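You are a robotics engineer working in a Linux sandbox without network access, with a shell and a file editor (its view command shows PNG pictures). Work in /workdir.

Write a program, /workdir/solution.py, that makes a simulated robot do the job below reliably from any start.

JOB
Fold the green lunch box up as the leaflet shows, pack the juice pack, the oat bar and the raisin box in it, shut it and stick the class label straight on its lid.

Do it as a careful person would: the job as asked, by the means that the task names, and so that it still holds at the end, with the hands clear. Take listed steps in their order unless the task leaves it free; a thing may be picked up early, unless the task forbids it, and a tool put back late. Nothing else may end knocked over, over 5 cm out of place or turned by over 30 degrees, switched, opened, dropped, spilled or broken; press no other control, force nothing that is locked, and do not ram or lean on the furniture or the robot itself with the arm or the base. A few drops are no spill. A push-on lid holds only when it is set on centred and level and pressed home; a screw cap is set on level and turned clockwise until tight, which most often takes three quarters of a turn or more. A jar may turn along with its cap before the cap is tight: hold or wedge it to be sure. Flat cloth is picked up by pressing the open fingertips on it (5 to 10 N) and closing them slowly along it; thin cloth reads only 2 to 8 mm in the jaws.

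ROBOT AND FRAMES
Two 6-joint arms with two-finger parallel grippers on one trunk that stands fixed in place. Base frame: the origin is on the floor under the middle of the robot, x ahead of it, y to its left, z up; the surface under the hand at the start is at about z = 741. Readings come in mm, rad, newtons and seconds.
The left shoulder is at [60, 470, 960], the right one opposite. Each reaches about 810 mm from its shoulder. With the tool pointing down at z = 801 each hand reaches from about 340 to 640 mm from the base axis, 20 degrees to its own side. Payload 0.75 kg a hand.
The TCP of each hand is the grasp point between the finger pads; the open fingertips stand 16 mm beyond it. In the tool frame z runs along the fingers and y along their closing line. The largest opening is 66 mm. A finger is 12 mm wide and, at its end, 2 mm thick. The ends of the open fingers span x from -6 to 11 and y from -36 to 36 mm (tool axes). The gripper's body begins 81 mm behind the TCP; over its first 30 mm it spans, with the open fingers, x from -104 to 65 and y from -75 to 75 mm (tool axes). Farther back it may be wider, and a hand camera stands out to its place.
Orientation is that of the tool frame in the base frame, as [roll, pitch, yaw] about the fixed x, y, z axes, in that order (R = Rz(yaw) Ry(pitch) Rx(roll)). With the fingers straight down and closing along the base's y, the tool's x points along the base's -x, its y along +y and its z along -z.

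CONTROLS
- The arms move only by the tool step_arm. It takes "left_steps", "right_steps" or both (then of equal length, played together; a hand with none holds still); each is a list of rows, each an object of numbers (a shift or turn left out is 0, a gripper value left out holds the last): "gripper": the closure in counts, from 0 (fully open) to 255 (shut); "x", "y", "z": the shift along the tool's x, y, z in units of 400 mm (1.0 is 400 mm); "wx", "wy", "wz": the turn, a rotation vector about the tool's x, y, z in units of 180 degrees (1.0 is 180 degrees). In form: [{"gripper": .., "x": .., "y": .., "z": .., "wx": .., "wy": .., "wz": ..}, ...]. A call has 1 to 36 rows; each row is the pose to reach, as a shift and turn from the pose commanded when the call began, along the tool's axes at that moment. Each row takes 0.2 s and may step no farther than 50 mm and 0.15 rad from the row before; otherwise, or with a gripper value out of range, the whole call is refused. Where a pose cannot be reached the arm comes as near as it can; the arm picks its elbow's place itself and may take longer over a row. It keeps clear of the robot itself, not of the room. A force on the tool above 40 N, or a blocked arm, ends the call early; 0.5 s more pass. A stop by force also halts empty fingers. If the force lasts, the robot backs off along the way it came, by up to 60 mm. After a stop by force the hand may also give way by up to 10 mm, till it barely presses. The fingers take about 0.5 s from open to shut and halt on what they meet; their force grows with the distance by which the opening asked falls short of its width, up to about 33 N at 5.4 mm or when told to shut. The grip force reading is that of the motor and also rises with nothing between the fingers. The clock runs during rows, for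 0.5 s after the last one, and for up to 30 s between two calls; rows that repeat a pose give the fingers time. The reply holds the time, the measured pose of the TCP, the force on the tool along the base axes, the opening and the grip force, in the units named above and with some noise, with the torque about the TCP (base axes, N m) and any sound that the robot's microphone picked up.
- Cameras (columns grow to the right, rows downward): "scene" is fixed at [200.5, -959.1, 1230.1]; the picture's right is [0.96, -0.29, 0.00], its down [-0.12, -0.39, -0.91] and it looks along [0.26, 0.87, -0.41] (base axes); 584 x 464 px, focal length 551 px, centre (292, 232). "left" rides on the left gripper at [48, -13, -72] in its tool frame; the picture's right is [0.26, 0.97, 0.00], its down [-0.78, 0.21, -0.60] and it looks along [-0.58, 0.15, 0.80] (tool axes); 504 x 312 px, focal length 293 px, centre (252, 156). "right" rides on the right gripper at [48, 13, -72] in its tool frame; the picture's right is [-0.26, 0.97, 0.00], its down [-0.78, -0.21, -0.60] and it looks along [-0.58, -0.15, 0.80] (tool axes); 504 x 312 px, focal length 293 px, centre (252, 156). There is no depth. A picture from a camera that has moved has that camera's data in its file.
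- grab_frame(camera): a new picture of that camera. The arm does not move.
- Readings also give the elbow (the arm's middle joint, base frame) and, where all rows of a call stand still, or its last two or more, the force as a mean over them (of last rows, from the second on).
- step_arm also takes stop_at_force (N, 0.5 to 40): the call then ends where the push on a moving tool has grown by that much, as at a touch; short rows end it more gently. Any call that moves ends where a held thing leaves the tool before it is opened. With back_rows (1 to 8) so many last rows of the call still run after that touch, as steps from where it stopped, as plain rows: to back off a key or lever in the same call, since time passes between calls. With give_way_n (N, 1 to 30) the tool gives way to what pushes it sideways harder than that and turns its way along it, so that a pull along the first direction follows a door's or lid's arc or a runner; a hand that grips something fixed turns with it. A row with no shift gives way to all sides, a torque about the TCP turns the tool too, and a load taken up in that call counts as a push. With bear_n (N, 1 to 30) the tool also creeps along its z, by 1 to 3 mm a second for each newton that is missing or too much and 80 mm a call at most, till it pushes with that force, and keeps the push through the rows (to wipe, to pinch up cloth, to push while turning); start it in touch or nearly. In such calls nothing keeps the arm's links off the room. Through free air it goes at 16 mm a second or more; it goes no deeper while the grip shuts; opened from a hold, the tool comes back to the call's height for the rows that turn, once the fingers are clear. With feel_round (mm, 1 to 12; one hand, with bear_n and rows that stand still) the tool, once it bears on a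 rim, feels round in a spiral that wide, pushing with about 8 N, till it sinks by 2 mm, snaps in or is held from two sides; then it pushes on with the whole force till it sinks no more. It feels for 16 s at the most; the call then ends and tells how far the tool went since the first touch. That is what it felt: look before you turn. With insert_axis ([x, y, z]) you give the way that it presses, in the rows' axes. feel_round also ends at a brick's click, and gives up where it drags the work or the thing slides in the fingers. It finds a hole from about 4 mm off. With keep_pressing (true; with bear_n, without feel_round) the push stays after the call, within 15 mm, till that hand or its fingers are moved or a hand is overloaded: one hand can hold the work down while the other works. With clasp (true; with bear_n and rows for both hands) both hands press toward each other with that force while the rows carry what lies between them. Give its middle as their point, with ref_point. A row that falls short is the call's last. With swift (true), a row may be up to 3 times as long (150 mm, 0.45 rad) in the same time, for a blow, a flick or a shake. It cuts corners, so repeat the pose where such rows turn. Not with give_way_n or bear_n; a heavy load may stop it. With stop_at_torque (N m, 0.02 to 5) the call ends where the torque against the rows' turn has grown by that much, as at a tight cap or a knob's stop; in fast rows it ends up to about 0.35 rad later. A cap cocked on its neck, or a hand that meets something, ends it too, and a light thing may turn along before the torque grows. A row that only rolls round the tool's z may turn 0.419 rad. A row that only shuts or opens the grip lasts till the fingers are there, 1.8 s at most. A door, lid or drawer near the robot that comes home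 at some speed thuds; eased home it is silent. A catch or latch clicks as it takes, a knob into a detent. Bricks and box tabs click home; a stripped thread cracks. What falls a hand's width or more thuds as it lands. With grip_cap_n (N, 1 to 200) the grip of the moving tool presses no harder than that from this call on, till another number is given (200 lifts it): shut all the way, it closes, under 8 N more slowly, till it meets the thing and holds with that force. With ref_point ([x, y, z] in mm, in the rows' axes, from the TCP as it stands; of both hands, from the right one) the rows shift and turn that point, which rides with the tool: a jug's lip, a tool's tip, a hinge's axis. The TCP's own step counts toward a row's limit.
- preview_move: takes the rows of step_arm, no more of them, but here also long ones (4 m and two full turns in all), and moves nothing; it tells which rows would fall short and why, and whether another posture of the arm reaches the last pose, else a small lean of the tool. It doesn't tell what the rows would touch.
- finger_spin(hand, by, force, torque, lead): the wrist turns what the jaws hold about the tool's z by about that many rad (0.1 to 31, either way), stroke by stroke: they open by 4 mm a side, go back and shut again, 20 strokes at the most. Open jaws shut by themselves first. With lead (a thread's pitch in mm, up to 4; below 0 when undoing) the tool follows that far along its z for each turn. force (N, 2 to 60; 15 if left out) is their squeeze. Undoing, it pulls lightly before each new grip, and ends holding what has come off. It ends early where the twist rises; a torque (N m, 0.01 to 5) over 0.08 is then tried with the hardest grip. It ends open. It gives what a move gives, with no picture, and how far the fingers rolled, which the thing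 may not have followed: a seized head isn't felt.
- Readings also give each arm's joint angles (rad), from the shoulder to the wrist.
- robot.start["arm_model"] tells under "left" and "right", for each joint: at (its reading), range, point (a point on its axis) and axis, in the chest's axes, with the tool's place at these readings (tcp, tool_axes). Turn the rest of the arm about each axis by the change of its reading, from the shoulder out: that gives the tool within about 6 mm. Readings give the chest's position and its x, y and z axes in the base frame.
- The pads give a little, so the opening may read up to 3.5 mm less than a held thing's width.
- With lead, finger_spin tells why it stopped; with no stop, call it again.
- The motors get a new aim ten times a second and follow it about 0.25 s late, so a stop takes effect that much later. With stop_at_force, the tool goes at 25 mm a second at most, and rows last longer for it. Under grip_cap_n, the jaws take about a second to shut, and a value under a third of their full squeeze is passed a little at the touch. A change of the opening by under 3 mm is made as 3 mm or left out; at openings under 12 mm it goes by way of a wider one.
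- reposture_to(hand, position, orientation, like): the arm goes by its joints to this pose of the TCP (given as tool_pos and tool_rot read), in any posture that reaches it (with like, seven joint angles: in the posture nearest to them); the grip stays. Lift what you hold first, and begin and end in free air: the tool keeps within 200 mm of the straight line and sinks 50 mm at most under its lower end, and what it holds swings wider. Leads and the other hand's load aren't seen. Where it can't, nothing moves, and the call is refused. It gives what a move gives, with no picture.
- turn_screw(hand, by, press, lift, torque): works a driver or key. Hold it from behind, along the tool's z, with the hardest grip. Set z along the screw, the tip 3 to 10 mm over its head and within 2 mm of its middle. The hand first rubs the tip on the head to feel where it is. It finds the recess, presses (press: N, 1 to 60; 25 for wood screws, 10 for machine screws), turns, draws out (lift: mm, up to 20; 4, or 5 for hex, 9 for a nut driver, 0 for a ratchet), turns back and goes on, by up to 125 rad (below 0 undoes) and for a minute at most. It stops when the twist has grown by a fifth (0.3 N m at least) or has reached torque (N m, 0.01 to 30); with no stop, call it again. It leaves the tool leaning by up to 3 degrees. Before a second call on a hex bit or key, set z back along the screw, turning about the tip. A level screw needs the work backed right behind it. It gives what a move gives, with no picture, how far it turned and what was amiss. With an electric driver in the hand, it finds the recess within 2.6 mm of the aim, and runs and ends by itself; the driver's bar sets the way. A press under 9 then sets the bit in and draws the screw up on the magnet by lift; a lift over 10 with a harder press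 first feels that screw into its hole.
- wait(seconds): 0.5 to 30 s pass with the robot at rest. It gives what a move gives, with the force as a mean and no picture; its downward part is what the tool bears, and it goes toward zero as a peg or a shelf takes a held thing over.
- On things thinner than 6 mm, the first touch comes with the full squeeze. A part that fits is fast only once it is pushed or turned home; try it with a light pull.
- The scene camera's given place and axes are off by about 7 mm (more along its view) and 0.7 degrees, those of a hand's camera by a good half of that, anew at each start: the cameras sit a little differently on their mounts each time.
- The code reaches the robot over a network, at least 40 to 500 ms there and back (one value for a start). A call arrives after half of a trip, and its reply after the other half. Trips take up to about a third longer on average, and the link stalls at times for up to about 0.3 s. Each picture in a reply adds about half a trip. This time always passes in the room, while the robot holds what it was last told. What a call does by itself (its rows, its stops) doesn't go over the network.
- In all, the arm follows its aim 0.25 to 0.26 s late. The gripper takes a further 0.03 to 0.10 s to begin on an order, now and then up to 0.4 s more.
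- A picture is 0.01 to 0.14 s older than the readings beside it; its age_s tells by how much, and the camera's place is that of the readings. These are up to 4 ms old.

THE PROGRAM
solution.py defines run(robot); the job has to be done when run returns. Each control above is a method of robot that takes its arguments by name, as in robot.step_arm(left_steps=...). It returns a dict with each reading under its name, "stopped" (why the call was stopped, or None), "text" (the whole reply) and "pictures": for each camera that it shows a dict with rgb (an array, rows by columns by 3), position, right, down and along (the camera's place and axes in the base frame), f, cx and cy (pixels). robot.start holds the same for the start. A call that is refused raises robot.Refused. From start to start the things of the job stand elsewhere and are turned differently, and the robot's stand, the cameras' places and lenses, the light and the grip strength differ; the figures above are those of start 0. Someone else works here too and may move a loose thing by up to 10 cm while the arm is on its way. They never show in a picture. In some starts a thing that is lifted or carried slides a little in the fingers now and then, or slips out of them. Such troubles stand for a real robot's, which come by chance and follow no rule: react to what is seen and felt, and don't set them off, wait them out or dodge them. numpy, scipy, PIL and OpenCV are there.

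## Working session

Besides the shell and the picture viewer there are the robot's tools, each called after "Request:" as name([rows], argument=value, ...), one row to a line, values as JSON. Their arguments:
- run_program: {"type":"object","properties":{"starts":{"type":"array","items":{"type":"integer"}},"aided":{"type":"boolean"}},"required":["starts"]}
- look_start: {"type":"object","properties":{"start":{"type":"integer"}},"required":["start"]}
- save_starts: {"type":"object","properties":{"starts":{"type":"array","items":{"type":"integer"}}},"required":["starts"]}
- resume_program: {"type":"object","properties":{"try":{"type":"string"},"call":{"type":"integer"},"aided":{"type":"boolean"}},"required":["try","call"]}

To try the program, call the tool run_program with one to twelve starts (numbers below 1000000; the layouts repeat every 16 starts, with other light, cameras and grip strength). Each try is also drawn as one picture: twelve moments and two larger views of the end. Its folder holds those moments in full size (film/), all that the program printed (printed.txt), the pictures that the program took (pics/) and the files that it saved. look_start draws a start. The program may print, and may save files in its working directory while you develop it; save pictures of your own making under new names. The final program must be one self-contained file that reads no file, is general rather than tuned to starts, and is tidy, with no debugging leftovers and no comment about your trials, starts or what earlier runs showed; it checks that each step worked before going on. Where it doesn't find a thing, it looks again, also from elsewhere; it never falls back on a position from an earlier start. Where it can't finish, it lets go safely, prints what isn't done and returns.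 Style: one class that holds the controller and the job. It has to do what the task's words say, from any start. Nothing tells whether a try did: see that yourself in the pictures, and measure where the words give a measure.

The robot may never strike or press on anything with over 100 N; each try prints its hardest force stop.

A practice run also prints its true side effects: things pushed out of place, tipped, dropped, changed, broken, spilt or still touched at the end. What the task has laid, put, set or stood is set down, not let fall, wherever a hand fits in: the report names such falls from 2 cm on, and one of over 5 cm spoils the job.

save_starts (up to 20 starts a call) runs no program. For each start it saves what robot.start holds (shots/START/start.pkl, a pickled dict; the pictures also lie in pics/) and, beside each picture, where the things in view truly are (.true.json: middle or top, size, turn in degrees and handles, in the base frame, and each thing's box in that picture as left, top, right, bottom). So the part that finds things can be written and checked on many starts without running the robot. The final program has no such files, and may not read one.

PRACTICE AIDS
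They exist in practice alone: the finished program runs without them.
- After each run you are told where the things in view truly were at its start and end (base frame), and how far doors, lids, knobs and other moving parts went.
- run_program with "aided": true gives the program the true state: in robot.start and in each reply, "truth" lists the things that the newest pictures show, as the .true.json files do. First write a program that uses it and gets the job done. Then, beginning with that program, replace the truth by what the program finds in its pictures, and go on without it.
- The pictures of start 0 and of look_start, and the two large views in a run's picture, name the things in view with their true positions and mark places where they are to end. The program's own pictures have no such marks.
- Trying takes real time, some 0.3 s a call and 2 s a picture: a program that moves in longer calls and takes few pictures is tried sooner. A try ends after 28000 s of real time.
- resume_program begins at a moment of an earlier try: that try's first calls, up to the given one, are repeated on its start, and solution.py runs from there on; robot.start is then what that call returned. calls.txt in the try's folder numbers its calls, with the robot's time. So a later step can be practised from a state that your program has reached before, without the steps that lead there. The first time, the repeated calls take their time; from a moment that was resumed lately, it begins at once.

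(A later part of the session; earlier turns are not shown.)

```bash
cd /workdir/dev; cat src/95_job.py; cat src/60_fold.py | awk '/    def (sliding|dragging)\(/{skip=1;next} /^    (def|@)/{skip=0} !skip'
```

```text
    # ---- The job ----

    def let_go(self):
        """Opens the fingers where they are and draws them back."""
        tool, opening = self.tool(), min(self.width() + 20, OPEN)
        if self.load and self.load.name in FOOD:
            self.things[self.load.name] = SimpleNamespace(body=self.load.body, pose=shift(self.under(tool) + 15 * Z))
        self.load = None
        for way in (ORIGIN, 10 * Z - 30 * tool[:3, 2], 30 * Z - 70 * tool[:3, 2]):
            with contextlib.suppress(Setback):
                self.move([(shift(way) @ tool, opening)], stride=15, dwell=2, grip_cap_n=FULL_GRIP)

    def steps(self):
        """The parts of the job: what each is, a test whether it is done, and what takes it further."""
        yield 'finding the things', lambda: self.table is not None, self.survey
        yield 'folding the box', lambda: self.done >= set(SIDES), self.fold
        for name in FOOD:
            yield f'packing the {name}', partial(self.packed.__contains__, name), partial(self.pack, name)
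        yield 'shutting the lid', lambda: 'lid' in self.done, lambda: self.perform(*self.lid_strokes())
        yield 'sticking the label on', lambda: 'label' in self.done, self.label
        yield 'pressing the label down', lambda: 'pressing' in self.done, lambda: self.perform(self.smoothing())

    def run(self):
        while self.open_steps() and not self.is_stuck():
            what, advance = self.open_steps()[0]
            try:
                advance()
            except Setback as setback:
                print(f'Setback in {what}: {setback}')
                self.setbacks += 1
                with contextlib.suppress(Setback):
                    self.recover(setback)
        with contextlib.suppress(Setback):
            self.park(self.hand)
        for what, _ in self.open_steps():
            print('Not done:', what)

    def fold(self):
        if 'room' not in self.done and norm((self.middle - SHOULDER[self.nearest_hand(self.middle)])[:2]) > 500:
            self.make_room()
        self.perform(*self.tray_strokes())

    def open_steps(self):
        return [(what, advance) for what, is_done, advance in self.steps() if not is_done()]

    def is_stuck(self):
        return self.setbacks > 15 or any(count > 8 for name, count in self.tries.items() if not name.endswith(('box', 'table')))

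    # ---- Folding ----

    def across(self, name, along=0.0, flip=1, pitch=0.0, base=None):
        """Gives a maker of waypoints in the plane across a crease.

        Its point is (outward, upward) from the crease, and its lean is the direction from the
        fingertips to the wrist, counted like the crease's angle. Pitch leans the hand along the crease.
        """
        panel = self.panels[name]
        base = self.panel_poses()[panel.parent] if base is None else base
        plane = np.array([panel.out, Z])

        def waypoint(point, lean, opening, finger=0):
            back = polar(1, lean) @ plane
            origin = panel.pivot + along * panel.axis + point @ plane + 4.9 * abs(sin(pitch)) * back
            pose = frame(origin, -back * cos(pitch) - panel.axis * sin(pitch), flip * polar(1, lean + 90) @ plane)
            return self.at_tip(base @ pose, opening, finger * flip)
        return waypoint

    def carried_by(self, name):
        return [key for key, panel in self.panels.items() if self.panels[name].index in panel.chain]

    def pose_of(self, name, angles):
        return self.panel_poses(self.bent(angles))[name]

    @staticmethod
    def spring_back(peak):
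        """The angle that a crease keeps of the largest that it was bent to."""
        return 0.64 * peak - 7

    @staticmethod
    def there_and_back(pose, there, back):
        """The poses on the way through some key rows of numbers, and those on the way on through some more."""
        return [pose(*row) for row in through(*there)], [pose(*row) for row in through(there[-1], *back)]

    def grip_legs(self, name, edge, heading, flip, poses, back=(), slacks=(), axis=None, depth=17.0, opening=30.0):
        """Takes a panel by its faces at a point of its edge, with the wrist toward heading, and leads it through poses.

        With slack, the hand stays behind the panel by that angle about the axis, and only the outer fingertip pushes it.
        """
        grip = frame(vec(*edge, CARD / 2), -vec(*polar(1, heading), 0), flip * Z)
        first = poses[0] @ grip
        first[:3, 3] = apply(self.panel_poses()[name], grip[:3, 3])
        aside = first @ shift(-flip * np.clip((first[2, 3] - self.state[TABLE] - 12) / 2, 5, opening / 2) * Y)
        reach = min(depth, (aside[2, 3] - self.state[TABLE] - 4) / max(-first[2, 2], 0.01))
        grip = grip @ shift(depth * Z)
        axis = self.panels[name].axis if axis is None else axis
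        behind = shift(-CARD / 2 * Z) @ grip
        lead = [self.at_tip(pose @ turn(axis, -slack, behind[:3, 3]) @ behind, 4 + depth * sin(min(slack, 90)) + slack / 15, OUTER * flip)
                if slack else self.at_tip(pose @ grip, 0) for pose, slack in itertools.zip_longest(poses, slacks)]
        return dict(enter=[self.at_tip(aside @ shift(ahead * Z), wide, OUTER * flip)
                           for ahead, wide in ((-50, opening + 20), (-12, opening), (reach, opening))],
                    grip=[self.at_tip(blend(first @ shift(reach * Z), poses[0] @ grip, 0.7), 9), lead[0]],
                    lead=lead[1:],
                    ease=[self.at_tip(pose @ grip, 0) for pose in back],
                    leave=[self.at_tip([*poses, *back][-1] @ grip @ shift(-out * Z), wide)
                           for out, wide in ((0, 12), (0, 24), (depth + 12, 24), (depth + 55, OPEN))])

    def lead(self, legs, push=0.0, early=False, dwell=SETTING_TIME):
        """Runs the legs of a grip on a panel's faces, with a push (N) where it turns back. False if it did not get that far."""
        try:
            self.move(legs['enter'], stride=12)
            self.move(legs['grip'], stride=8, dwell=2)
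            if not self.holds_card():
                self.move(legs['enter'][::-1], stride=15)
                return False
            self.move(legs['lead'], push=push * early)
            self.press(legs['lead'][-1], push)
            self.wait(dwell)
            self.move(legs['ease'] + legs['leave'][:2], dwell=2)
            self.move(legs['leave'][2:], stride=20)
            return True
        except Setback:
            self.let_go()
            return False

    def bending(self, name, plan, variants, moving=None, push=0.0, early=False, **more):
        """The stroke that takes a panel so far over that it springs back to where it is wanted."""
        def act(legs, peak, **_):
            self.expect({name: self.spring_back(peak) if self.lead(legs, push, early) else self.angle(name)})
        return Stroke(f'fold the {name}', plan, act, variants, moving or self.carried_by(name), **more)

    def pinching(self, ear):
        """Bends a flat ear up: one finger pins the card behind the crease, the other lifts the edge."""
        dips = (2.6, 3.2, 2.0, 2.6, 3.8, 1.4)
        dip = dips[self.tries[f'lift the {ear}'] % len(dips)]
        panel = self.panels[ear]

        def plan(tilt, **place):
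            at = self.across(ear, 78 * self.panels[panel.parent].out @ panel.axis, base=self.footing(), **place)
            lean, heel = 90 + max(self.angle(ear) - 16, -dip), vec(-10, CARD / 2)
            return dict(enter=[at(heel + polar(height, lean), lean, OPEN, INNER) for height in (75, 20, 7)],
                        touch=[at(heel + polar(1, lean), lean, OPEN, INNER)],
                        press=[at(heel, lean, OPEN, INNER)],
                        lift=[(at(heel, a, 60.8 - 0.08 * (a - 90), INNER)[0], 0) for a in spread(lean, 90 + tilt, 7.6)],
                        leave=[at(heel + (0, 3), 85 + tilt, 60, INNER), at(heel + (0, 6), 110, OPEN, INNER),
                               at(heel + (15, 0) + polar(80, 110), 110, OPEN, INNER)])

        def act(legs, **_):
            self.move(legs['enter'], stride=15)
            self.settle(legs['enter'][-1], 1.2)
            with contextlib.suppress(Setback):
                self.move(legs['touch'], stride=4)
                self.move(legs['press'], dwell=2, push=18)
                self.move(legs['lift'][:1], stride=OPEN, dwell=3, push=18, grip_cap_n=9)
                self.move(legs['lift'][1:], swing=8, push=15)
                if self.width() > 45:
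                    self.wait(SETTING_TIME / 2)
            self.insist(legs['leave'], grip_cap_n=FULL_GRIP)
            self.expect({ear: 28}, 25, slide=6)

        return Stroke(f'lift the {ear}', plan, act, choices(tilt=(52, 45), pitch=(0, 12, -12), flip=(1, -1)), [ear])

    def raising_front(self):
        def plan(peak, start, x, lean, flip):
            ways = self.there_and_back(lambda angle: self.pose_of('front', {'front': angle}),
                                       [[max(self.angle('front'), start)], [peak]], [[88]])
            return self.grip_legs('front', (x, -112.7), lean - 90, flip, *ways)

        return self.bending('front', plan, choices(peak=(147, 140), start=(38, 62), x=(35, -35), lean=(0, 25, -25), flip=(1, -1)), push=20)

    def turning_ear(self, name):
        """While the ear is turned, the far end of its wall is pressed on the table, so that the box does not turn along."""
        wall = self.panels[name].parent
        x, y = self.panels[name].out[0], self.panels[wall].out[1]

        def plan(peak, lean, flip):
            footing = self.footing()
            ways = self.there_and_back(
                lambda angle, upright, heel: footing @ turn(-x * Y, heel, 100 * x * X) @ inv(footing) @ self.pose_of(name, {name: angle, wall: upright}),
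                [(self.angle(name), self.angle(wall), 0), (90, 80, 3), (peak, 80, 6)], [(95, 87, 2), (self.spring_back(peak), 84, 0)])
            edge = np.interp(lean, (0, 40), (131, 145)) * x, np.interp(lean, (0, 40), (103.5, 95.5)) * y
            return self.grip_legs(name, edge, y * (90 - x * lean), flip, *ways, depth=20)

        peaks, leans = ((142,), (10, 25, -5)) if wall == 'front' else ((130, 120, 110), (45, 43, 50))
        return self.bending(name, plan, choices(peak=peaks, lean=leans, flip=(1, -1)))

    def heeling(self, side):
        """Heels the tray over on the crease of a side wall, by the front ear, so that the table bends the crease."""
        x, outer, ear = SIDES[side], self.panels[f'{side} outer'], f'{side} front ear'

        def plan(peak, lean, flip):
            footing, now = self.footing(), (self.angle('front'), self.angle(ear))
            ways = self.there_and_back(
                lambda wall, angle, heel: footing @ turn(-outer.axis, heel, outer.pivot) @ inv(footing) @ self.pose_of(ear, {'front': wall, ear: angle}),
                [(*now, 0), (90, 90, 0), (90, 90, peak)], [(90, 90, 0), (85, now[1], 0)])
            return self.grip_legs(ear, (125 * x, -107), -90 - x * lean, flip, *ways, depth=32)

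        return self.bending(f'{side} outer', plan, choices(peak=(53,), lean=(0, -10), flip=(1, -1)), self.panels, push=8,
                            support=170 * x * X[None], swept=self.sweep(self.carried_by('back'), [{}], [turn(-outer.axis, a, outer.pivot) for a in range(10, 60, 6)]))

    def creasing(self, side):
        """Takes a side wall so deep that the fingers span its two upper creases, and bends the lowest one alone."""
        name = f'{side} outer'

        def plan(peak, **place):
            at, angle, rest = self.across(name, **place), self.angle(name), self.spring_back(peak) + 2
            lean = max(angle + 3, 28)

            def under(depth, gap):
                return at(np.maximum(polar(123, angle) - polar(depth, lean) - polar(gap, lean + 90), 1), lean, OPEN, OUTER)

            def holding(angle, opening=0, radius=45):
                return at(polar(radius, angle), angle, opening)

            return dict(enter=[under(-45, 8), under(-8, 14), under(78, np.clip(angle - 15, 5, 14))],
                        grip=[holding(lean + 7, 6), holding(lean + 7)],
                        lead=[holding(a) for a in spread(lean + 7, peak, 6)],
                        ease=[holding(a) for a in spread(peak, rest, 6)],
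                        leave=[holding(rest, 14), holding(rest, 36), holding(rest, 36, 135), holding(rest, OPEN, 175)])

        x = SIDES[side]
        return self.bending(name, plan, choices(peak=(94,), along=(6 * x,), pitch=(0, 10 * x), flip=(1, -1)))

    def rolling(self, side):
        """Curls a side wall up by its edge, pushes it down inside with one fingertip, and squeezes and leans it into its slots.

        On the way the push passes from the outer fingertip to the inner one. Meanwhile the jaws move alone and drag the box inward,
        which keeps the wall up.
        """
        names = [f'{side} {part}' for part in ('outer', 'top', 'inner')]
        x, inner = SIDES[side], names[-1]

        def plan(pitch, flip):
            keys = np.vstack([through((66, 4, 4, 0), (88, 17, 15, 0), (85, 38, 17, 0)),
                              (86, 44, 19, 8.5), (86, 50, 21, 17), through((86, 56, 23, 25), (87, 54, 36, 100), spacing=25)])
            legs = self.grip_legs(inner, (221 * x, 0), 90 - x * (90 + pitch), flip,
                                  [self.pose_of(inner, dict(zip(names, key))) for key in keys], slacks=keys[:, 3], depth=27)
            del legs['leave']
            at = self.across(names[0], 0, flip, x * pitch, self.footing())
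            low = self.across(names[0], 6 * x, flip, x * (pitch + 4), self.footing())

            def pushing(slope, out):
                tip = vec(-4, 63.5) + polar(out, 180 + slope)
                return at(tip, 88, 4 - tip[0], INNER)

            return dict(legs, swap=[at(vec(-33, 64), 77, 7, OUTER), at(vec(-40, 63.5), 102, 7, INNER), at(vec(-40, 63), 102, 62, INNER),
                                    at(vec(-40, 59), 84, 62, INNER), at(vec(-40, 52), 86, 62, INNER)],
                        push=[pushing(22, 40), pushing(40, 44), pushing(55, 46)],
                        rock=[at(vec(-3.4, 18), lean, 0) for lean in (106, 90)],
                        squeeze=[at(vec(-3.4, 18), 90, 0)],
                        regrip=[low(vec(-4, 16), 90, opening) for opening in (14, 0)],
                        lean=[(low(vec(-8, 16), 90 + lean, 8 + 40 * sin(lean), INNER)[0], 0) for lean in np.arange(4, 37, 3.5)],
                        leave=[low(vec(4, height), 90, OPEN, OUTER) for height in (22, 110)])

        def act(legs, **_):
            clicks = self.clicks
            try:
                self.roll(legs)
            except Setback:
                self.let_go()
            if self.clicks < clicks + 2:
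                self.review(dict(zip(names, (95, 85, 125))), slide=20)
            if self.clicks >= clicks + 2 or self.clicks > clicks and self.angle(names[0]) > 84:
                self.done.add(side)
                self.state = self.bent(self.locked_creases())
                free = ~np.isin(range(STATES), [self.panels[name].index for name in self.locked_creases()])
                self.covariance = self.covariance * np.outer(free, free) + np.diag(~free)
                self.review(slide=15)

        return Stroke(f'lock the {side} wall', plan, act, choices(pitch=(22, 26), flip=(x, -x)), names + ['front'],
                      after=self.righting() if self.angle('back') < 82 and not self.locked_creases() else None)

    def roll(self, legs):
        """Runs the legs that roll a side wall in, till both of its tabs have clicked."""
        clicks, held = self.clicks, sum(opening == 0 for _, opening in legs['lead'])
        self.move(legs['enter'], stride=12)
        self.move(legs['grip'], stride=8, dwell=2)
        if not self.holds_card():
            raise Setback('the fingers missed the wall')
        self.move(legs['lead'][:held])
        self.insist(legs['lead'][held - 1:held + 3], push=8, dwell=1)
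        self.bear_down(legs['lead'][held + 3:] + legs['swap'] + legs['push'], 14, stride=3.5, swing=5, dwell=1)
        self.insist(legs['squeeze'], stride=8, dwell=3, push=10)
        for push in (10, 16, 22, 22):
            if self.width() > 10:
                self.insist(legs['rock'], swing=2, dwell=5, push=push)
        for _ in range(4 * (6 < self.width() < 10)):
            self.insist(legs['regrip'], dwell=2)
            self.insist(legs['regrip'][-1:], dwell=3, push=20)
            for i, (pose, _) in enumerate(legs['lean']):
                latched = self.clicks >= clicks + 2
                self.insist([(pose, 0)], swing=0.1, push=21 + 1.2 * i)
                if latched:
                    break
            if self.clicks >= clicks + 2:
                self.insist([(pose, self.width() + 20)], dwell=3, push=self.push / 2)
                break
            self.insist(legs['lean'][::-1] + legs['regrip'][-1:], swing=1, push=10)
        self.insist(legs['leave'])

    def holds_card(self):
        return 1.0 < self.width() < 5.0

    def locked_creases(self):
        """The creases that the locked walls hold fast, with their angles."""
        return {f'{side} {part}' if part in SIDE_PANELS else part: angle for side in self.done & set(SIDES) for part, angle in LOCKED.items()}

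    def tray_strokes(self):
        """The strokes that can come next in folding the tray."""
        if self.angle('back') < 40:
            if 19 < self.angle('front') < 72:
                return [self.raising_front()]
            wall = 'front' if self.angle('front') < 72 else 'back'
            ears = sorted((f'{side} {wall} ear' for side in SIDES), key=self.angle, reverse=True)
            return [self.raising_by(ear) for ear in ears if wall == 'front' or self.angle(ear) > self.angle(ears[0]) - 6]
        strokes = []
        for side in SIDES:
            ears = [name for name in (f'{side} front ear', f'{side} back ear') if self.angle(name) < 52]
            if ears:
                strokes += map(self.turning_ear, ears)
            elif self.angle(f'{side} outer') < 33:
                strokes.append(self.heeling(side) if self.angle(f'{side} outer') < 15 else self.creasing(side))
        return strokes or [self.rolling(side) for side in SIDES if side not in self.done]

    def sweep(self, names, angles, poses=(np.eye(4),)):
        """Points (in the box frame) that these panels pass, with the creases at each of the angles and the box at each of the poses."""
        others = set(self.panels) - set(names)
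        points = apply(inv(self.footing()), np.vstack([self.cloud(self.box_bodies(self.bent(some), others)) for some in angles]))
        return thinned(np.vstack([apply(pose, points) for pose in poses]), 16)

    def recover(self, setback):
        """Sets down what the hand still holds, frees the fingers, and looks at the box anew."""
        if self.load and not isinstance(setback, Slipped):
            with contextlib.suppress(Setback):
                self.perform(self.load.put_back(), may_shift=False)
        self.let_go()
        self.review(slide=20)

    def raising_by(self, ear):
        """The crease of a long wall is too stiff to be pinched up, so the wall is led by an ear."""
        wall = self.panels[ear].parent
        x, y = self.panels[ear].out[0], self.panels[wall].out[1]

        def plan(peak, lean, flip):
            start = max(self.angle(wall) + 3, 18)
            bends = max(self.angle(ear), 64 - 1.2 * start), 5, -12
            ways = self.there_and_back(lambda angle: self.pose_of(ear, {wall: angle, ear: np.interp(angle, (start, 90, 145), bends)}),
                                       [[start], [peak]], [[self.spring_back(peak)]])
            edge = np.interp(lean, (42, 85), (133, 146)) * x, np.interp(lean, (42, 85), (102, 86)) * y
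            return self.grip_legs(ear, edge, y * (90 - x * lean), flip, *ways, depth=22)

        if self.angle(ear) + self.angle(wall) < 25:
            return self.pinching(ear)
        if wall == 'front':
            return self.bending(wall, plan, choices(peak=(65,), lean=(35, 60, 85), flip=(1, -1)), push=4)
        return self.bending(wall, plan, choices(peak=(145, 142), lean=(35, 42), flip=(1, -1)), push=18,
                            swept=self.sweep(self.carried_by('lid'), [{wall: angle} for angle in range(8, 140, 6)]))

    def righting(self):
        """Sets the back wall upright by an ear. While it leans out, its ears stand too high for the side walls to close over them."""
        def plan(side, lean, flip):
            x, name = SIDES[side], f'{side} back ear'
            ways = self.there_and_back(lambda back, ear: self.pose_of(name, {'back': back, name: ear}),
                                       [(self.angle('back'), max(self.angle(name), 78)), (92, 95)], [(86, 85)])
            return self.grip_legs(name, (132 * x, 103), 90 - x * lean, flip, *ways, depth=16)

        def act(legs, **_):
            self.lead(legs, push=3)
            self.expect({'back': 82}, 15)

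        return Stroke('right the back wall', plan, act, choices(lean=(32, 45, 22), side=list(SIDES), flip=(1, -1)),
                      [f'{side} {part}' for side in SIDES for part in ('back ear', 'inner')])
```

```bash
cd /workdir; n=$(grep -n "DO.*heel\|DO.*fold back" runs/115_start9/out.txt | head -1 | cut -d: -f1); tail -n +$((n-6)) runs/115_start9/out.txt | cut -c1-150 | head -70
```

```text
obs27 195 sr ok 123/126 mv 4 2  | d[-1.  -0.7  1.1] 0.1 t0 rfe=-1
  = 197 t454 w66.0 p0 box -1 -1 0 0 rbe=25
obs28 200 sr ok 120/125 mv 1 0  | d[-1.3 -1.4  1.2] 0.1 t0 lfe=-4 lo=0
DO 197 t468 slide box r [86 87] 28 0 1 @407 -127 -90 r488/-135
obs29 207 sr ok 96/100 mv 3 0 fr:93 | d[-0.6 -2.3  1.2] -0.1 t0 fr=85 lfe=-4 lo=-0 lt=1
obs30 211 sr ok 116/128 mv 1 0 fr:89 | d[ 0.1 -2.4  1. ] -0.2 t0 fr=85
DO 208 t486 fold back r 145 42 -1 @347 -143 -90 r435/-139
obs31 226 srr ok 153/167 mv 12 -1 fr:84 ba:81 rbe:13 | d[ 0.3 -1.7  1. ] 0.2 t0 rbe=10 rw=-8
  = 228 t526 w66.0 p0 box 0 -2 0 0 ba=81 rbe=10 rw=-8
obs32 231 sr ok 71/81 mv 1 -0  | d[-1.  -2.3  1.1] 0.3 t0 lfe=-4 lo=-0 lt=0 li=1
DO 228 t535 fold left front ear r 142 -5 -1 @356 -136 -91 r446/-140
obs33 238 srr ok 196/215 mv 1 1 fr:80 ba:78 lfe:35 rw:-4 | d[-0.2 -2.1  1.1] -0.1 t0 fr=78 ba=80 lfe=-4 lo=0 li=1 rbe=10 ro=0 rw=-8
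  = 240 t546 w65.5 p0 box -0 -2 0 0 fr=78
obs34 243 sr ok 85/88 mv 1 0 lfe:-4 | d[-1.1 -2.7  1. ] -0.2 t0 li=1
obs35 246 sr ok 96/99 mv 0 0  | d[-1.4 -2.4  1.1] -0.2 t0 
DO 243 t563 fold left front ear r 142 -5 -1 @357 -136 -90 r447/-138
obs36 256 srr ok 197/202 mv 0 -1  | d[-0.7 -2.8  1.3] 0.4 t0 rw=-8
  = 258 t594 w66.0 p0 box -1 -3 0 0 fr=80 ba=79 lfe=84
obs37 261 sr ok 76/81 mv 0 0  | d[-0.5 -2.8  1.3] 0.4 t0 ro=1
DO 258 t603 fold right front ear r 142 -5 1 @358 -136 -90 r447/-139
obs38 268 sr ok 127/130 mv 5 1  | d[ 0.6 -1.3  1.2] -0.1 t0 ro=0 rt=1
  = 270 t631 w65.5 p0 box 1 -1 0 0 rfe=83
obs39 273 sr ok 101/105 mv 1 -0  | d[ 0.3 -2.   1.2] 0.2 t0 ro=0 rt=1
DO 270 t648 slide box r [80 87] 28 0 -1 @357 -132 -89 r450/-138
obs40 280 sr ok 154/161 mv 3 -0 fr:86 | d[1.6 2.9 1.3] 0.1 t0 ro=0 rt=1
obs41 284 sr ok 54/56 mv 1 -0  | d[0.8 3.  1.2] 0.4 t0 
DO 281 t674 fold left back ear r 130 45 1 @357 -148 111 r438/63
obs42 291 sr ok 133/152 mv 7 1 ba:80 lbe:71 | d[-3.6  2.4  1.1] -0.0 t0 lfe=68 lbe=76 lo=0
  = 293 t700 w66.0 p0 box -4 2 0 0 fr=85 ba=81 lfe=68 lbe=76
obs43 296 sr ok 153/162 mv 2 -0 lfe:65 | d[-1.2  2.7  1.1] 0.1 t0 lfe=68 lbe=76 lo=0
DO 293 t705 fold left outer r 53 0 1 @356 -143 112 r441/64
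obs44 305 sr ok 126/134 mv 10 4 ba:78 lfe:69 | d[0.8 2.8 1. ] 0.8 t0 lfe=72 lbe=76 lo=25
  = 307 t734 w65.8 p0 box 1 3 1 0 ba=77 lfe=72 lo=25
obs45 310 sr ok 153/162 mv 1 -0  | d[0.3 2.  0.9] 0.9 t0 lfe=72 lbe=76 lo=25
DO 307 t740 fold left outer r 94 -6 0 1 @348 -149 116 r431/68
obs46 317 sr ok 154/174 mv 4 0 fr:80 ba:75 lo:51 | d[-1.9  2.5  0.9] 0.4 t0 lfe=84 lbe=76
  = 319 t764 w66.0 p0 box -2 3 0 0 fr=79 ba=74 lfe=84 lo=51
obs47 322 sr ok 135/142 mv 2 0  | d[-0.4  2.1  0.8] 0.3 t0 lfe=84 rfe=83 rt=1
DO 319 t782 slide box r [80 87] 28 0 1 @348 -147 117 r433/68
obs48 329 sr ok 103/105 mv 3 -0 fr:85 | d[-0.2  1.5  0.8] 0.8 t0 lfe=84 lbe=76 rfe=83
obs49 333 sr ok 133/140 mv 2 0 rfe:81 | d[1.9 2.  0.6] 0.6 t0 lbe=76 rfe=83
DO 330 t800 fold right back ear r 130 43 -1 @370 -270 96 r369/64
obs50 340 sr ok 91/112 mv 2 -0 lo:47 rbe:68 | d[1.9 2.3 0.6] -0.0 t0 ba=81 lfe=84 rfe=67 rbe=77 rt=1
  = 342 t826 w66.0 p0 box 2 2 0 0 fr=85 ba=81 lbe=78 rfe=67 rbe=77
obs51 345 sr ok 119/122 mv 1 -0 ba:79 rfe:67 rbe:77 rw:-5 | d[1.2 2.8 0.6] 0.1 t0 ba=81 lfe=84 ro=0 rt=1 rw=-8
DO 342 t834 fold right outer r 53 0 1 @370 -271 96 r368/63
  ! 348 the right forearm leant on something, up to 36 N hardest press of base, trunk or arm so far: 36 N
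  ! 349 the right forearm leant on something, up to 40 N hardest press of base, trunk or arm so far: 40 N
  ! 350 the right forearm leant on something, up to 20 N hardest press of base, trunk or arm so far: 40 N
  ! 351 the right forearm leant on something, up to 12 N hardest press of base, trunk or arm so far: 40 N
  ! 352 the right forearm leant on something, up to 12 N hardest press of base, trunk or arm so far: 40 N
  ! 353 hardest press of base, trunk or arm so far: 40 N
obs52 354 sr ok 110/160 mv 7 -5 ba:62 | d[1.7 3.2 0.6] 0.5 t0 ba=32 lid=43 lfe=84 rfe=77 ro=25 rt=1 rw=-8
  = 356 t863 w66.0 p0 box 2 3 0 0 ba=32 lid=43 lbe=76 rfe=77 ro=25
  ! 357 hardest press of base, trunk or arm so far: 40 N
obs53 359 sr ok 104/140 mv 1 0 rfe:70 | d[2.2 2.9 0.6] 0.5 t0 ba=32 lid=43 lfe=84 rfe=77 ro=25 rt=1
DO 356 t878 slide box r [85 87] 28 0 1 @363 -268 91 r364/57
  ! 360 hardest press of base, trunk or arm so far: 40 N
  ! 361 hardest press of base, trunk or arm so far: 40 N
  ! 362 hardest press of base, trunk or arm so far: 40 N
  ! 363 hardest press of base, trunk or arm so far: 40 N
  ! 364 hardest press of base, trunk or arm so far: 40 N
  ! 365 hardest press of base, trunk or arm so far: 40 N
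obs54 366 sr ok 111/147 mv 2 -1 rfe:76 | d[ 3.1 -0.1  0.6] 0.1 t0 ba=32 lid=42 lfe=84 ro=25 rt=1
  ! 368 hardest press of base, trunk or arm so far: 40 N
obs55 370 sr ok 143/181 mv 1 0 rfe:74 | d[2.9 0.4 0.7] -0.1 t0 ba=32 lid=42 lfe=84 lbe=76 rfe=77 rt=1
DO 367 t901 fold right outer r 94 6 0 -1 @484 -290 140 r460/117
  ! 371 hardest press of base, trunk or arm so far: 40 N
  ! 372 hardest press of base, trunk or arm so far: 40 N
  ! 373 hardest press of base, trunk or arm so far: 40 N
```

```bash
cd /workdir; sed -n 1,38p dev/src/10_arm.py; python3 dev/ed.py gap cloud box_bodies room_bodies; grep -l "leant on" runs/*/out.txt; grep -h "DO.*outer . 53" runs/11[0-9]*/out.txt | awk '{print $5,$7,$NF}' | sort | tr '\n' ';'
```

```text
    # ---- Kinematics and motion ----

    @staticmethod
    def links(hand, q):
        """Poses of the waist, upper arm, forearm, rolled forearm, wrist and tool."""
        q = np.degrees(q)
        offset = np.degrees(ELBOW_OFFSET)
        waist = shift(SHOULDER[hand]) @ turn(Z, q[0])
        upper = waist @ turn(Y, q[1] + offset)
        fore = upper @ shift(UPPER_ARM * Z) @ turn(Y, q[2] - offset)
        rolled = fore @ shift(FOREARM * Z) @ turn(Z, q[3])
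        wrist = rolled @ turn(Y, q[4])
        return waist, upper, fore, rolled, wrist, wrist @ shift(HAND * Z) @ turn(Z, q[5])

    def forward(self, hand, q):
        return self.links(hand, q)[-1]

    @staticmethod
    def inverse(hand, poses, bend):
        """Joint angles for each pose, with the wrist bent down (bend = 1) or up (-1)."""
        poses = np.asarray(poses)
        x, y, z = np.moveaxis(poses[..., :3, 3] - HAND * poses[..., :3, 2] - SHOULDER[hand], -1, 0)
        waist = np.arctan2(y, x)
        elbow = np.arccos(np.clip((x * x + y * y + z * z - UPPER_ARM ** 2 - FOREARM ** 2) / (2 * UPPER_ARM * FOREARM), -1, 1))
        shoulder = np.arctan2(np.hypot(x, y), z) - np.arctan2(FOREARM * np.sin(elbow), UPPER_ARM + FOREARM * np.cos(elbow))
        x, y, z = np.moveaxis(poses[..., :3, :3], (-2, -1), (0, 1))
        x, y = x * np.cos(waist) + y * np.sin(waist), y * np.cos(waist) - x * np.sin(waist)
        x, z = x * np.cos(shoulder + elbow) - z * np.sin(shoulder + elbow), z * np.cos(shoulder + elbow) + x * np.sin(shoulder + elbow)
        return np.stack([waist, shoulder - ELBOW_OFFSET, elbow + ELBOW_OFFSET, np.arctan2(bend * y[2], bend * x[2]),
                         bend * np.arccos(np.clip(z[2], -1, 1)), np.arctan2(bend * z[1], -bend * z[0])], -1)

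    @staticmethod
    def joint_room(qs):
        """How far (rad) a run of postures keeps from the joints' ends, from a straight wrist and from a jump."""
        room = np.minimum(np.minimum(qs - JOINT_LOW, JOINT_HIGH - qs), np.abs(qs[..., 4:5]) - 0.2).min((-2, -1))
        return np.minimum(room, 0.8 - np.abs(np.diff(qs, axis=-2)).max((-2, -1), initial=0))

    @staticmethod
    @staticmethod
    def gap(bodies, points, enough=30.0):
        """The least distance, up to enough, from the points to the bodies; below zero inside them."""
        for body, pose in bodies:
            local = (points - pose[:3, 3]) @ pose[:3, :3]
            near = local[((local > body.corners.min(0) - abs(enough)) & (local < body.corners.max(0) + abs(enough))).all(1)]
            if len(near):
                enough = min(enough, (near @ body.planes[:, :3].T + body.planes[:, 3]).max(1).min())
        return enough

    @staticmethod
    def cloud(bodies):
        return np.vstack([np.zeros((0, 3))] + [apply(pose, body.cloud) for body, pose in bodies])

    def box_bodies(self, state=None, without=()):
        return [(self.panels[name].body, pose) for name, pose in self.panel_poses(state).items() if name not in without]

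    def room_bodies(self, without=()):
        """The robot's stand and all things but the box."""
        return [(self.plate, np.eye(4))] + [(thing.body, thing.pose) for name, thing in self.things.items() if name not in without]

runs/113_start1/out.txt
runs/115_start10/out.txt
runs/115_start3/out.txt
runs/115_start9/out.txt
left l r338/126;left l r342/60;left l r367/112;left r r441/64;left r r444/-17;left r r448/63;left r r452/-28;left r r453/-24;left r r455/-14;left r r460/-28;left r r466/48;left r r471/-19;right l r350/59;right l r404/106;right l r411/-101;right l r430/116;right l r441/-110;right r r321/49;right r r350/56;right r r358/54;right r r358/55;right r r360/59;right r r364/58;right r r368/63;right r r372/62;right r r418/92;right r r511/124;
```

```bash
cd /workdir; for f in runs/113_start1 runs/115_start10 runs/115_start3; do echo $f; grep -E "^DO|leant on" $f/out.txt | grep -B1 "leant" | cut -c1-110; done; python3 dev/ed.py build_robot arm_bodies hand_bodies finger_bodies; cat runs/11[135]*/out.txt | grep "  ! " | sed -E 's/  ! [0-9]+ //; s/[0-9]+/N/g' | cut -c1-90| sort | uniq -c | sort -rn | head -20
```

```text
runs/113_start1
DO 337 t711 fold left outer l 53 0 1 @334 272 90 r338/126
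  ! 343 the left upper arm leant on something, up to 18 N
  ! 344 the left upper arm leant on something, up to 20 N
  ! 345 the left upper arm leant on something, up to 22 N
  ! 346 the left upper arm leant on something, up to 22 N
runs/115_start10
DO 305 t786 fold right outer l 53 0 1 @322 702 100 r350/59
  ! 311 the left forearm leant on something, up to 13 N
  ! 312 the left forearm leant on something, up to 14 N
  ! 313 the left forearm leant on something, up to 17 N
  ! 314 the left forearm leant on something, up to 18 N
  ! 315 the left forearm leant on something, up to 19 N
runs/115_start3
DO 313 t864 fold right outer r 53 -10 1 @377 -292 88 r364/58
  ! 319 the right forearm leant on something, up to 14 N
  ! 320 the right forearm leant on something, up to 6 N
    def build_robot(self):
        finger = np.vstack([corners((-2.4, 7.4), (0, 2), (16,)), corners((-26, 38), (5, 27), (-42, -70))])
        self.fingers = {side: solid(finger * vec(1, side, 1)) for side in (-1, 1)}
        self.gripper = [solid(corners((-22, 28), (-75, 75), (-100, -68))),
                        solid(corners((-40, 30), (-32, 32), (-200, -95))),
                        solid(np.array([(x, y, z) for y in (-24, 24) for x, z in
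                                        ((-40, -136), (-40, -118), (-63, -96), (-105, -113), (-94, -138))], float))]
        self.lens = {hand: solid(corners((33, 65), (y - 14, y + 14), (-92, -64))) for hand, y in zip(HANDS, (-13, 13))}
        self.upper_arm = solid(corners((-65, 35), (-40, 40), (140, UPPER_ARM + 25)), 25)
        self.forearm = solid(corners((-28, 28), (-36, 36), (-FOREARM, 22)), 25)
        self.plate = solid(corners((-100, 172), (-592, 592), (790, 836)), 18)
        self.pedestal = solid(corners((-75, 75), (-75, 75), (-125, 20)), 25)

    def arm_bodies(self, hand, q, opening=None):
        """The lens, the gripper and the arm, and with an opening the fingers and their load too."""
        _, upper, _, rolled, _, tool = self.links(hand, q)
        bodies = self.hand_bodies(hand, tool) + [(self.forearm, rolled), (self.upper_arm, upper)]
        if opening is not None:
            bodies += self.finger_bodies(tool, opening)
            if self.load and hand == self.hand:
                bodies.append((self.load.body, tool @ self.load.pose))
        return bodies

    def hand_bodies(self, hand, tool):
        return [(body, tool) for body in [self.lens[hand]] + self.gripper]

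    def finger_bodies(self, tool, opening):
        return [(body, tool @ shift(side * opening / 2 * Y)) for side, body in self.fingers.items()]

    142 hardest press of base, trunk or arm so far: N N
     22 heard: click, click
     21 stopped in row N (right hand): the held thing left the tool
      7 stopped in row N (left hand): the force on the tool passed its limit at N N (the readings 
      6 stopped in row N (left hand): the held thing left the tool
      5 the right forearm leant on something, up to N N hardest press of base, trunk or arm so far
      5 the left forearm leant on something, up to N N
      4 the left upper arm leant on something, up to N N
      4 stopped in row N (right hand): the force on the tool passed its limit at N N (the readings
      3 heard: crack
      2 the right forearm leant on something, up to N N
      1 right hand out of reach, approached as far as the arm can: row N (row N: joint N at its en
      1 left hand out of reach, approached as far as the arm can: row N (row N: the arm would meet
      1 left hand out of reach, approached as far as the arm can: row N (row N: the arm can't take
      1 heard: click, click hardest press of base, trunk or arm so far: N N
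```

```bash
cd /workdir/dev; cat > /tmp/h.py <<'E'
exec(open('/workdir/dev/core.py').read())
def gaps(j,side,hand,v,M=np.eye(4)):
    st=j.heeling(side); o=j.panels[side+' outer']; F=j.footing(); legs=st.plan(**v)
    C=np.array([F@turn(-o.axis,a,o.pivot)@inv(F) for a in (0,14,27,40,53)]); held=inv(C[-1])@legs['lead'][-1][0]
    P=j.cloud(j.box_bodies()); qs=j.inverse(hand,M@C@held,1)
    return [min(j.gap(j.arm_bodies(hand,q)[k:k+1],apply(M@c,P),60) for q,c in zip(qs,C)) for k in (4,5)]
import re
for d in sorted(glob.glob('/workdir/runs/11[35]*')):
    try: R=Replay(d.split('/')[-1])
    except Exception: continue
    for l in open(d+'/out.txt'):
        m=re.match(r'DO (\d+) t\d+ fold (\w+) outer (.) 53 (\S+) (\S+) .* (r\S+)',l)
        if m:
            j=R.at('s'+m[1]); print(d[-11:],m[2],m[6],np.round(gaps(j,m[2],{'l':'left','r':'right'}[m[3]],dict(peak=53,lean=int(m[4]),flip=int(m[5])))))
R=Replay('115_start9'); j=R.at('s342'); st=j.heeling('right'); hand='right'
print('    -180     -90      0        90')
for r in range(260,600,40):
    o=''
    for a in range(-180,180,10):
        M=j.footing(j.placed((60+r,SHOULDER[hand][1],a)))@inv(j.footing()); c='.'
        for v in st.variants:
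            poses,_=j.course(st.plan(**v))
            if max(j.joint_room(j.inverse(hand,M@np.array(poses),b)) for b in(1,-1))>0.04:
                g=min(gaps(j,'right',hand,v,M)); c=max(c,'x' if g>30 else 'o' if g>15 else '_')
        o+=c
    print(r,o)
E
python3 /tmp/h.py
```

```text
/113_start0 left r452/-28 [21. 60.]
/113_start0 right r511/124 [43. 60.]
/113_start1 right r430/116 [35. 60.]
/113_start1 left r338/126 [-27. -10.]
/113_start2 right r404/106 [24. 60.]
/113_start2 left r367/112 [-27.  11.]
/113_start3 left r460/-28 [26. 60.]
/113_start3 right r372/62 [-27.  14.]
/113_start6 left r471/-19 [27. 60.]
/113_start6 right r358/55 [-27.   4.]
/113_start6 right r358/54 [-27.   1.]
/113_start7 left r448/63 [33. 60.]
/113_start7 right r350/56 [-27.   5.]
115_start10 left r342/60 [47. 54.]
115_start10 right r350/59 [-27.  -6.]
115_start11 left r455/-14 [25. 60.]
115_start11 right r360/59 [-27.   6.]
115_start13 left r444/-17 [20. 60.]
115_start13 right r321/49 [-22.  -9.]
/115_start3 left r453/-24 [25. 60.]
/115_start3 right r364/58 [-27.  10.]
/115_start3 right r418/92 [ 4. 47.]
/115_start7 left r466/48 [47. 60.]
/115_start7 right r441/-110 [35. 60.]
/115_start7 right r411/-101 [60 60]
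/115_start9 left r441/64 [34. 60.]
/115_start9 right r368/63 [-26.   4.]
    -180     -90      0        90
260 ...xxxxxxxxxxxo________oooooxoxxxx..
300 ..xxxxxxxxxxxxo_.....______oxxoxxxx.
340 ..xxxxxxxxxxxx.........____oxxxxxxx.
380 .xxxxxxxxxxxx............___xxxxxxx.
420 .xxxxxxxxxx...............__oxxxxxx.
460 .xxxxxxxxxx................_oxxxxxx.
500 .xxxxxxxxx.................__oxxxxx.
540 .xxxxxxxx..................._oxxxxx.
580 .xxxxxxx.....................oxxxxx.
```

```bash
cd /workdir/dev; cat > _e.py <<'E'
from ed import *
rep('''# It can be made only where the stroke that it comes after can be made too.
Stroke = namedtuple('Stroke', 'name plan act variants moving touching support swept hands subject after',
                    defaults=((), (), ORIGIN[None], ORIGIN[None], HANDS, 'box', None))''','''# It can be made only where the stroke that it comes after can be made too. Its tilts are the poses that it tips the box through.
Stroke = namedtuple('Stroke', 'name plan act variants moving touching support swept hands subject after tilts',
                    defaults=((), (), ORIGIN[None], ORIGIN[None], HANDS, 'box', None, ()))''')
put('40','''
    def arm_is_free(self, stroke, variant, hand, moves):
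        """For each move of the box: whether the arm keeps off it while the stroke tips it over."""
        free = np.ones(len(moves), bool)
        for tilt in stroke.tilts:
            held = inv(self.footing() @ stroke.tilts[-1]) @ stroke.plan(**variant)['lead'][-1][0]
            boxes = moves @ self.footing() @ tilt
            waist, rise = np.degrees(self.inverse(hand, boxes @ held, 1)[:, :2] + (0, ELBOW_OFFSET)).T
            upper_arm = UPPER_ARM * np.c_[polar(sin(rise), waist).T, cos(rise)]
            shoulder, elbow = (np.einsum('nji,nj->ni', boxes[:, :3, :3], SHOULDER[hand] + way - boxes[:, :3, 3]) for way in (0, upper_arm))
            line = np.vstack([np.linspace(elbow, end, 9) for end in (shoulder, apply(held, -HAND * Z))])
            card = cKDTree(apply(inv(self.footing()), self.cloud(self.box_bodies())))
            free &= np.isinf(card.query(line, distance_upper_bound=52)[0]).all(0)
        return free
''')
rep('''                room[room > 0] *= distance(moves[room > 0], swept) >= max(least, 1)
''','''                room[room > 0] *= distance(moves[room > 0], swept) >= max(least, 1)
                room[room > 0] *= self.arm_is_free(stroke, variant, hand, moves[room > 0])
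''')
rep('''                if room > margin:
''','''                if room > margin and self.arm_is_free(stroke, variant, hand, np.eye(4)[None])[0]:
''')
rep('''        self.move(legs['leave'][:1], stride=OPEN, dwell=3, grip_cap_n=FULL_GRIP)
        self.load, self.things[name] = None, SimpleNamespace(body=block(FOOD[name]), pose=pose)
        self.move(legs['leave'], stride=15)''','''        self.move(legs['leave'][:1], stride=OPEN, dwell=8)
        self.load, self.things[name] = None, SimpleNamespace(body=block(FOOD[name]), pose=pose)
        self.move(legs['leave'], stride=15, grip_cap_n=FULL_GRIP)''')
rep('''        for way in (ORIGIN, 10 * Z - 30 * tool[:3, 2], 30 * Z - 70 * tool[:3, 2]):
            with contextlib.suppress(Setback):
                self.move([(shift(way) @ tool, opening)], stride=15, dwell=2, grip_cap_n=FULL_GRIP)''','''        for up, back, grip in ((0, 0, GENTLE_GRIP), (10, 30, FULL_GRIP), (30, 70, FULL_GRIP)):
            with contextlib.suppress(Setback):
                self.move([(shift(up * Z) @ tool @ shift(-back * Z), opening)], stride=15, dwell=6, grip_cap_n=grip)''')
E
python3 _e.py; cat > /tmp/h2.py <<'E'
exec(open('/tmp/h.py').read().split('import re')[0])
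R=Replay('115_start9'); j=R.at('s342'); hand='right'
for side in SIDES:
  st=j.heeling(side)
  print('    -180     -90      0        90')
  for r in range(260,600,80):
    o=o2=''
    for a in range(-180,180,10):
        M=j.footing(j.placed((60+r,SHOULDER[hand][1],a)))@inv(j.footing()); c=c2='.'
        for v in st.variants:
            poses,_=j.course(st.plan(**v))
            if max(j.joint_room(j.inverse(hand,M@np.array(poses),b)) for b in(1,-1))>0.04:
                g=min(gaps(j,side,hand,v,M)); c=max(c,'x' if g>30 else 'o' if g>15 else '_'); c2=max(c2,'x' if j.arm_is_free(st,v,hand,M[None])[0] else '_')
        o+=c; o2+=c2
    print(r,o,o2)
E
python3 /tmp/h2.py; grep -n "grip_cap_n" src/*.py | cut -c1-170
```

```text
    -180     -90      0        90
260 ____xxxxxxxxxxxx.....xxxxoxooooo____ xxxxxxxxxxxxxxxx.....xxxxxxxxxxxxxxx
340 .....xxxxxxxxxxxx...xxxxxxxo____.... .....xxxxxxxxxxxx...xxxxxxxxxxxx....
420 ........xxxxxxxxxx..xxxxxxo__....... ........xxxxxxxxxx..xxxxxxxxx.......
500 .........xxxxxxxxx..xxxxxo__........ .........xxxxxxxxx..xxxxxxxx........
580 ...........xxxxxxx..xxxxxo.......... ...........xxxxxxx..xxxxxx..........
    -180     -90      0        90
260 ...xxxxxxxxxxxo________oooooxoxxxx.. ...xxxxxxxxxxxxxxxxxxxxxxxxxxxxxxx..
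340 ..xxxxxxxxxxxx.........____oxxxxxxx. ..xxxxxxxxxxxx.........xxxxxxxxxxxx.
420 .xxxxxxxxxx...............__oxxxxxx. .xxxxxxxxxx...............xxxxxxxxx.
500 .xxxxxxxxx.................__oxxxxx. .xxxxxxxxx.................xxxxxxxx.
580 .xxxxxxx.....................oxxxxx. .xxxxxxx.....................xxxxxx.
src/60_fold.py:145:                self.move(legs['lift'][:1], stride=OPEN, dwell=3, push=18, grip_cap_n=9)
src/60_fold.py:149:            self.insist(legs['leave'], grip_cap_n=FULL_GRIP)
src/70_pack.py:23:            self.move(legs['grip'], stride=OPEN, dwell=12, grip_cap_n=GENTLE_GRIP)
src/70_pack.py:80:        self.move(legs['leave'], stride=15, grip_cap_n=FULL_GRIP)
src/95_job.py:11:                self.move([(shift(up * Z) @ tool @ shift(-back * Z), opening)], stride=15, dwell=6, grip_cap_n=grip)
```

```bash
cd /workdir; grep -v "^obs.* ok " runs/115_start2/out.txt | cut -c1-150 | head -24; grep -v "^obs.* ok " runs/115_start8/out.txt | cut -c1-150 | head -7;  grep -v "^obs.* ok " runs/115_start10/out.txt | cut -c1-250 | head -8; grep -B1 -h "force on the tool\|out of reach" runs/113*/out.txt | grep -v ^Setb | cut -c1-150
```

```text
DO 38 t94 lift right front ear l 52 12 -1 @323 357 -15 r286/8
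  = 53 t110 w66.0 p0 box -5 1 1 0 rfe=6
DO 53 t113 lift right front ear l 52 12 -1 @319 358 -14 r282/10
  = 68 t132 w65.6 p0 box -5 2 1 0 rfe=30
DO 68 t144 drag box l 0 90 @309 359 -12 r273/12
DO 77 t160 lift left front ear l 52 0 1 @398 354 -12 r357/7
  = 92 t180 w66.0 p0 box -6 2 0 0 lfe=29
DO 92 t185 drag box l 0 -90 @405 354 -11 r363/8
DO 101 t202 fold front l 65 35 1 @332 397 -14 r282/1
  = 114 t226 w65.6 p0 box -6 -1 0 0 fr=30 lfe=24
DO 114 t231 fold front l 147 38 35 0 1 @348 417 -23 r293/-12
  ! 120 stopped in row 19 (left hand): the force on the tool passed its limit at 43 N (the readings are from after the
  = 126 t247 w30.4 p0 box -8 0 0 0 fr=54
DO 126 t255 fold front l 147 38 -35 0 1 @368 450 -22 r308/-18
  ! 133 stopped in row 14 (left hand): the force on the tool passed its limit at 40 N (the readings are from after the
  = 139 t270 w24.8 p0 box -7 0 0 0 fr=58 lfe=22 rfe=28
DO 139 t277 fold front l 147 62 35 0 1 @382 472 -26 r321/-26
  ! 146 stopped in row 13 (left hand): the force on the tool passed its limit at 42 N (the readings are from after the
  = 152 t292 w24.4 p0 box -8 -1 1 1 fr=60 rfe=26 ro=4 rt=2 ri=2
DO 152 t300 fold front l 140 38 35 0 1 @392 484 -24 r332/-26
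  = 169 t328 w65.6 p0 box -7 -1 0 0 fr=85 lfe=-4 rfe=-3 ro=0
DO 169 t335 lift right back ear l 52 -12 1 @392 483 -23 r332/-25
  = 183 t349 w66.0 p0 box -8 0 0 0 rbe=8
DO 183 t353 lift right back ear l 52 0 1 @385 482 -23 r325/-25
DO 38 t113 drag box l 0 90 @313 386 -36 r267/-18
  ! 44 stopped in row 9 (left hand): the force on the tool passed its limit at 40 N (the readings are from after the 
Setback in folding the box: stopped in row 9 (left hand): the force on the tool passed its limit at 40 N (the readings are from after the stop); the c
DO 49 t132 lift right front ear l 52 -12 1 @371 410 -33 r317/-22
  = 64 t148 w66.0 p0 box -5 1 0 0 rfe=5
DO 64 t153 lift right front ear l 52 -12 1 @371 410 -33 r316/-22
  = 82 t173 w66.0 p0 box -5 1 0 0 rfe=8
find0 9 feeder 70 0.86 [ 17.8 -21.9  -1. ] -6
find4 29 juice pack 70 0.92 [ 3.  15.2 -0.5] 0
DO 38 t113 drag box l 28 0 @208 639 -23 r225/-72
  ! 44 left hand out of reach, approached as far as the arm can: row 4 (row 4: the arm would meet the robot's body
Setback in folding the box: stopped in row 4 (left hand): the force on the tool passed its limit at 40 N (the readings are from after the stop); the c
DO 49 t134 drag box l 0 90 @208 640 -23 r225/-72
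DO 59 t146 lift right front ear l 45 -12 1 @238 627 -23 r237/-64
  = 73 t166 w65.8 p0 box -11 -6 0 0
DO 92 t194 fold front l 147 38 35 0 1 @319 430 -8 r262/1
  ! 99 stopped in row 18 (left hand): the force on the tool passed its limit at 40 N (the readings are from after the
--
DO 203 t453 fold front r 140 38 -35 0 1 @407 -195 -13 r443/-52
  ! 210 stopped in row 2 (right hand): the force on the tool passed its limit at 41 N (the readings are from after the
  ! 213 right hand out of reach, approached as far as the arm can: row 4 (row 4: joint 5 at its end (1 is at the shoul
--
DO 232 t526 fold front r 140 38 -35 0 1 @384 -171 6 r441/-37
  ! 239 stopped in row 2 (right hand): the force on the tool passed its limit at 45 N (the readings are from after the
--
DO 423 t964 fold right outer r 53 -10 1 @363 -279 87 r358/55
  ! 427 stopped in row 9 (right hand): the force on the tool passed its limit at 40 N (the readings are from after the
```

```bash
cd /workdir/dev; cat > _e.py <<'E'
from ed import *
put('60','''
    def heeling(self, side):
        """Heels the tray over on the crease of a side wall, by the front ear, so that the table bends the crease."""
        x, outer, ear = SIDES[side], self.panels[f'{side} outer'], f'{side} front ear'
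        tilt = partial(turn, -outer.axis, about=outer.pivot)

        def plan(peak, lean, flip):
            footing, now = self.footing(), (self.angle('front'), self.angle(ear))
            ways = self.there_and_back(
                lambda wall, angle, heel: footing @ tilt(heel) @ inv(footing) @ self.pose_of(ear, {'front': wall, ear: angle}),
                [(*now, 0), (90, 90, 0), (90, 90, peak)], [(90, 90, 0), (85, now[1], 0)])
            return self.grip_legs(ear, (125 * x, -107), -90 - x * lean, flip, *ways, depth=32)

        tilts = [tilt(heel) for heel in range(11, 54, 7)]
        return self.bending(f'{side} outer', plan, choices(peak=(53,), lean=(0, -10), flip=(1, -1)), self.panels, push=8,
                            support=170 * x * X[None], swept=self.sweep(self.carried_by('back'), [{}], tilts + [tilt(58)]), tilts=tilts)
''')
E
python3 _e.py; python3 /tmp/h2.py; python3 build.py 113_start2 s92 <<'E'
def test(j):
    j.verbose=2
    j.perform(j.T(j.raising_front()._replace(variants=[dict(peak=147,start=38,x=35,lean=0,flip=1)]),chunk=3))
E
```

```text
    -180     -90      0        90
260 ____xxxxxxxxxxxx.....xxxxoxooooo____ ___xxxxxxxxxxxxx.....___xxxxxxxxxx__
340 .....xxxxxxxxxxxx...xxxxxxxo____.... .....xxxxxxxxxxxx...xxxxxxxx____....
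420 ........xxxxxxxxxx..xxxxxxo__....... ........xxxxxxxxxx..xxxxxxx__.......
500 .........xxxxxxxxx..xxxxxo__........ .........xxxxxxxxx..xxxxxx__........
580 ...........xxxxxxx..xxxxxo.......... ...........xxxxxxx..xxxxx_..........
    -180     -90      0        90
260 ...xxxxxxxxxxxo________oooooxoxxxx.. ...xxxxxxxxxxxx_______xxxxxxxxx___..
340 ..xxxxxxxxxxxx.........____oxxxxxxx. ..xxxxxxxxxxxx.........____xxxxxxxx.
420 .xxxxxxxxxx...............__oxxxxxx. .xxxxxxxxxx...............__xxxxxxx.
500 .xxxxxxxxx.................__oxxxxx. .xxxxxxxxx.................__xxxxxx.
580 .xxxxxxx.....................oxxxxx. .xxxxxxx....................._xxxxx.
resume 113_start2 92
```

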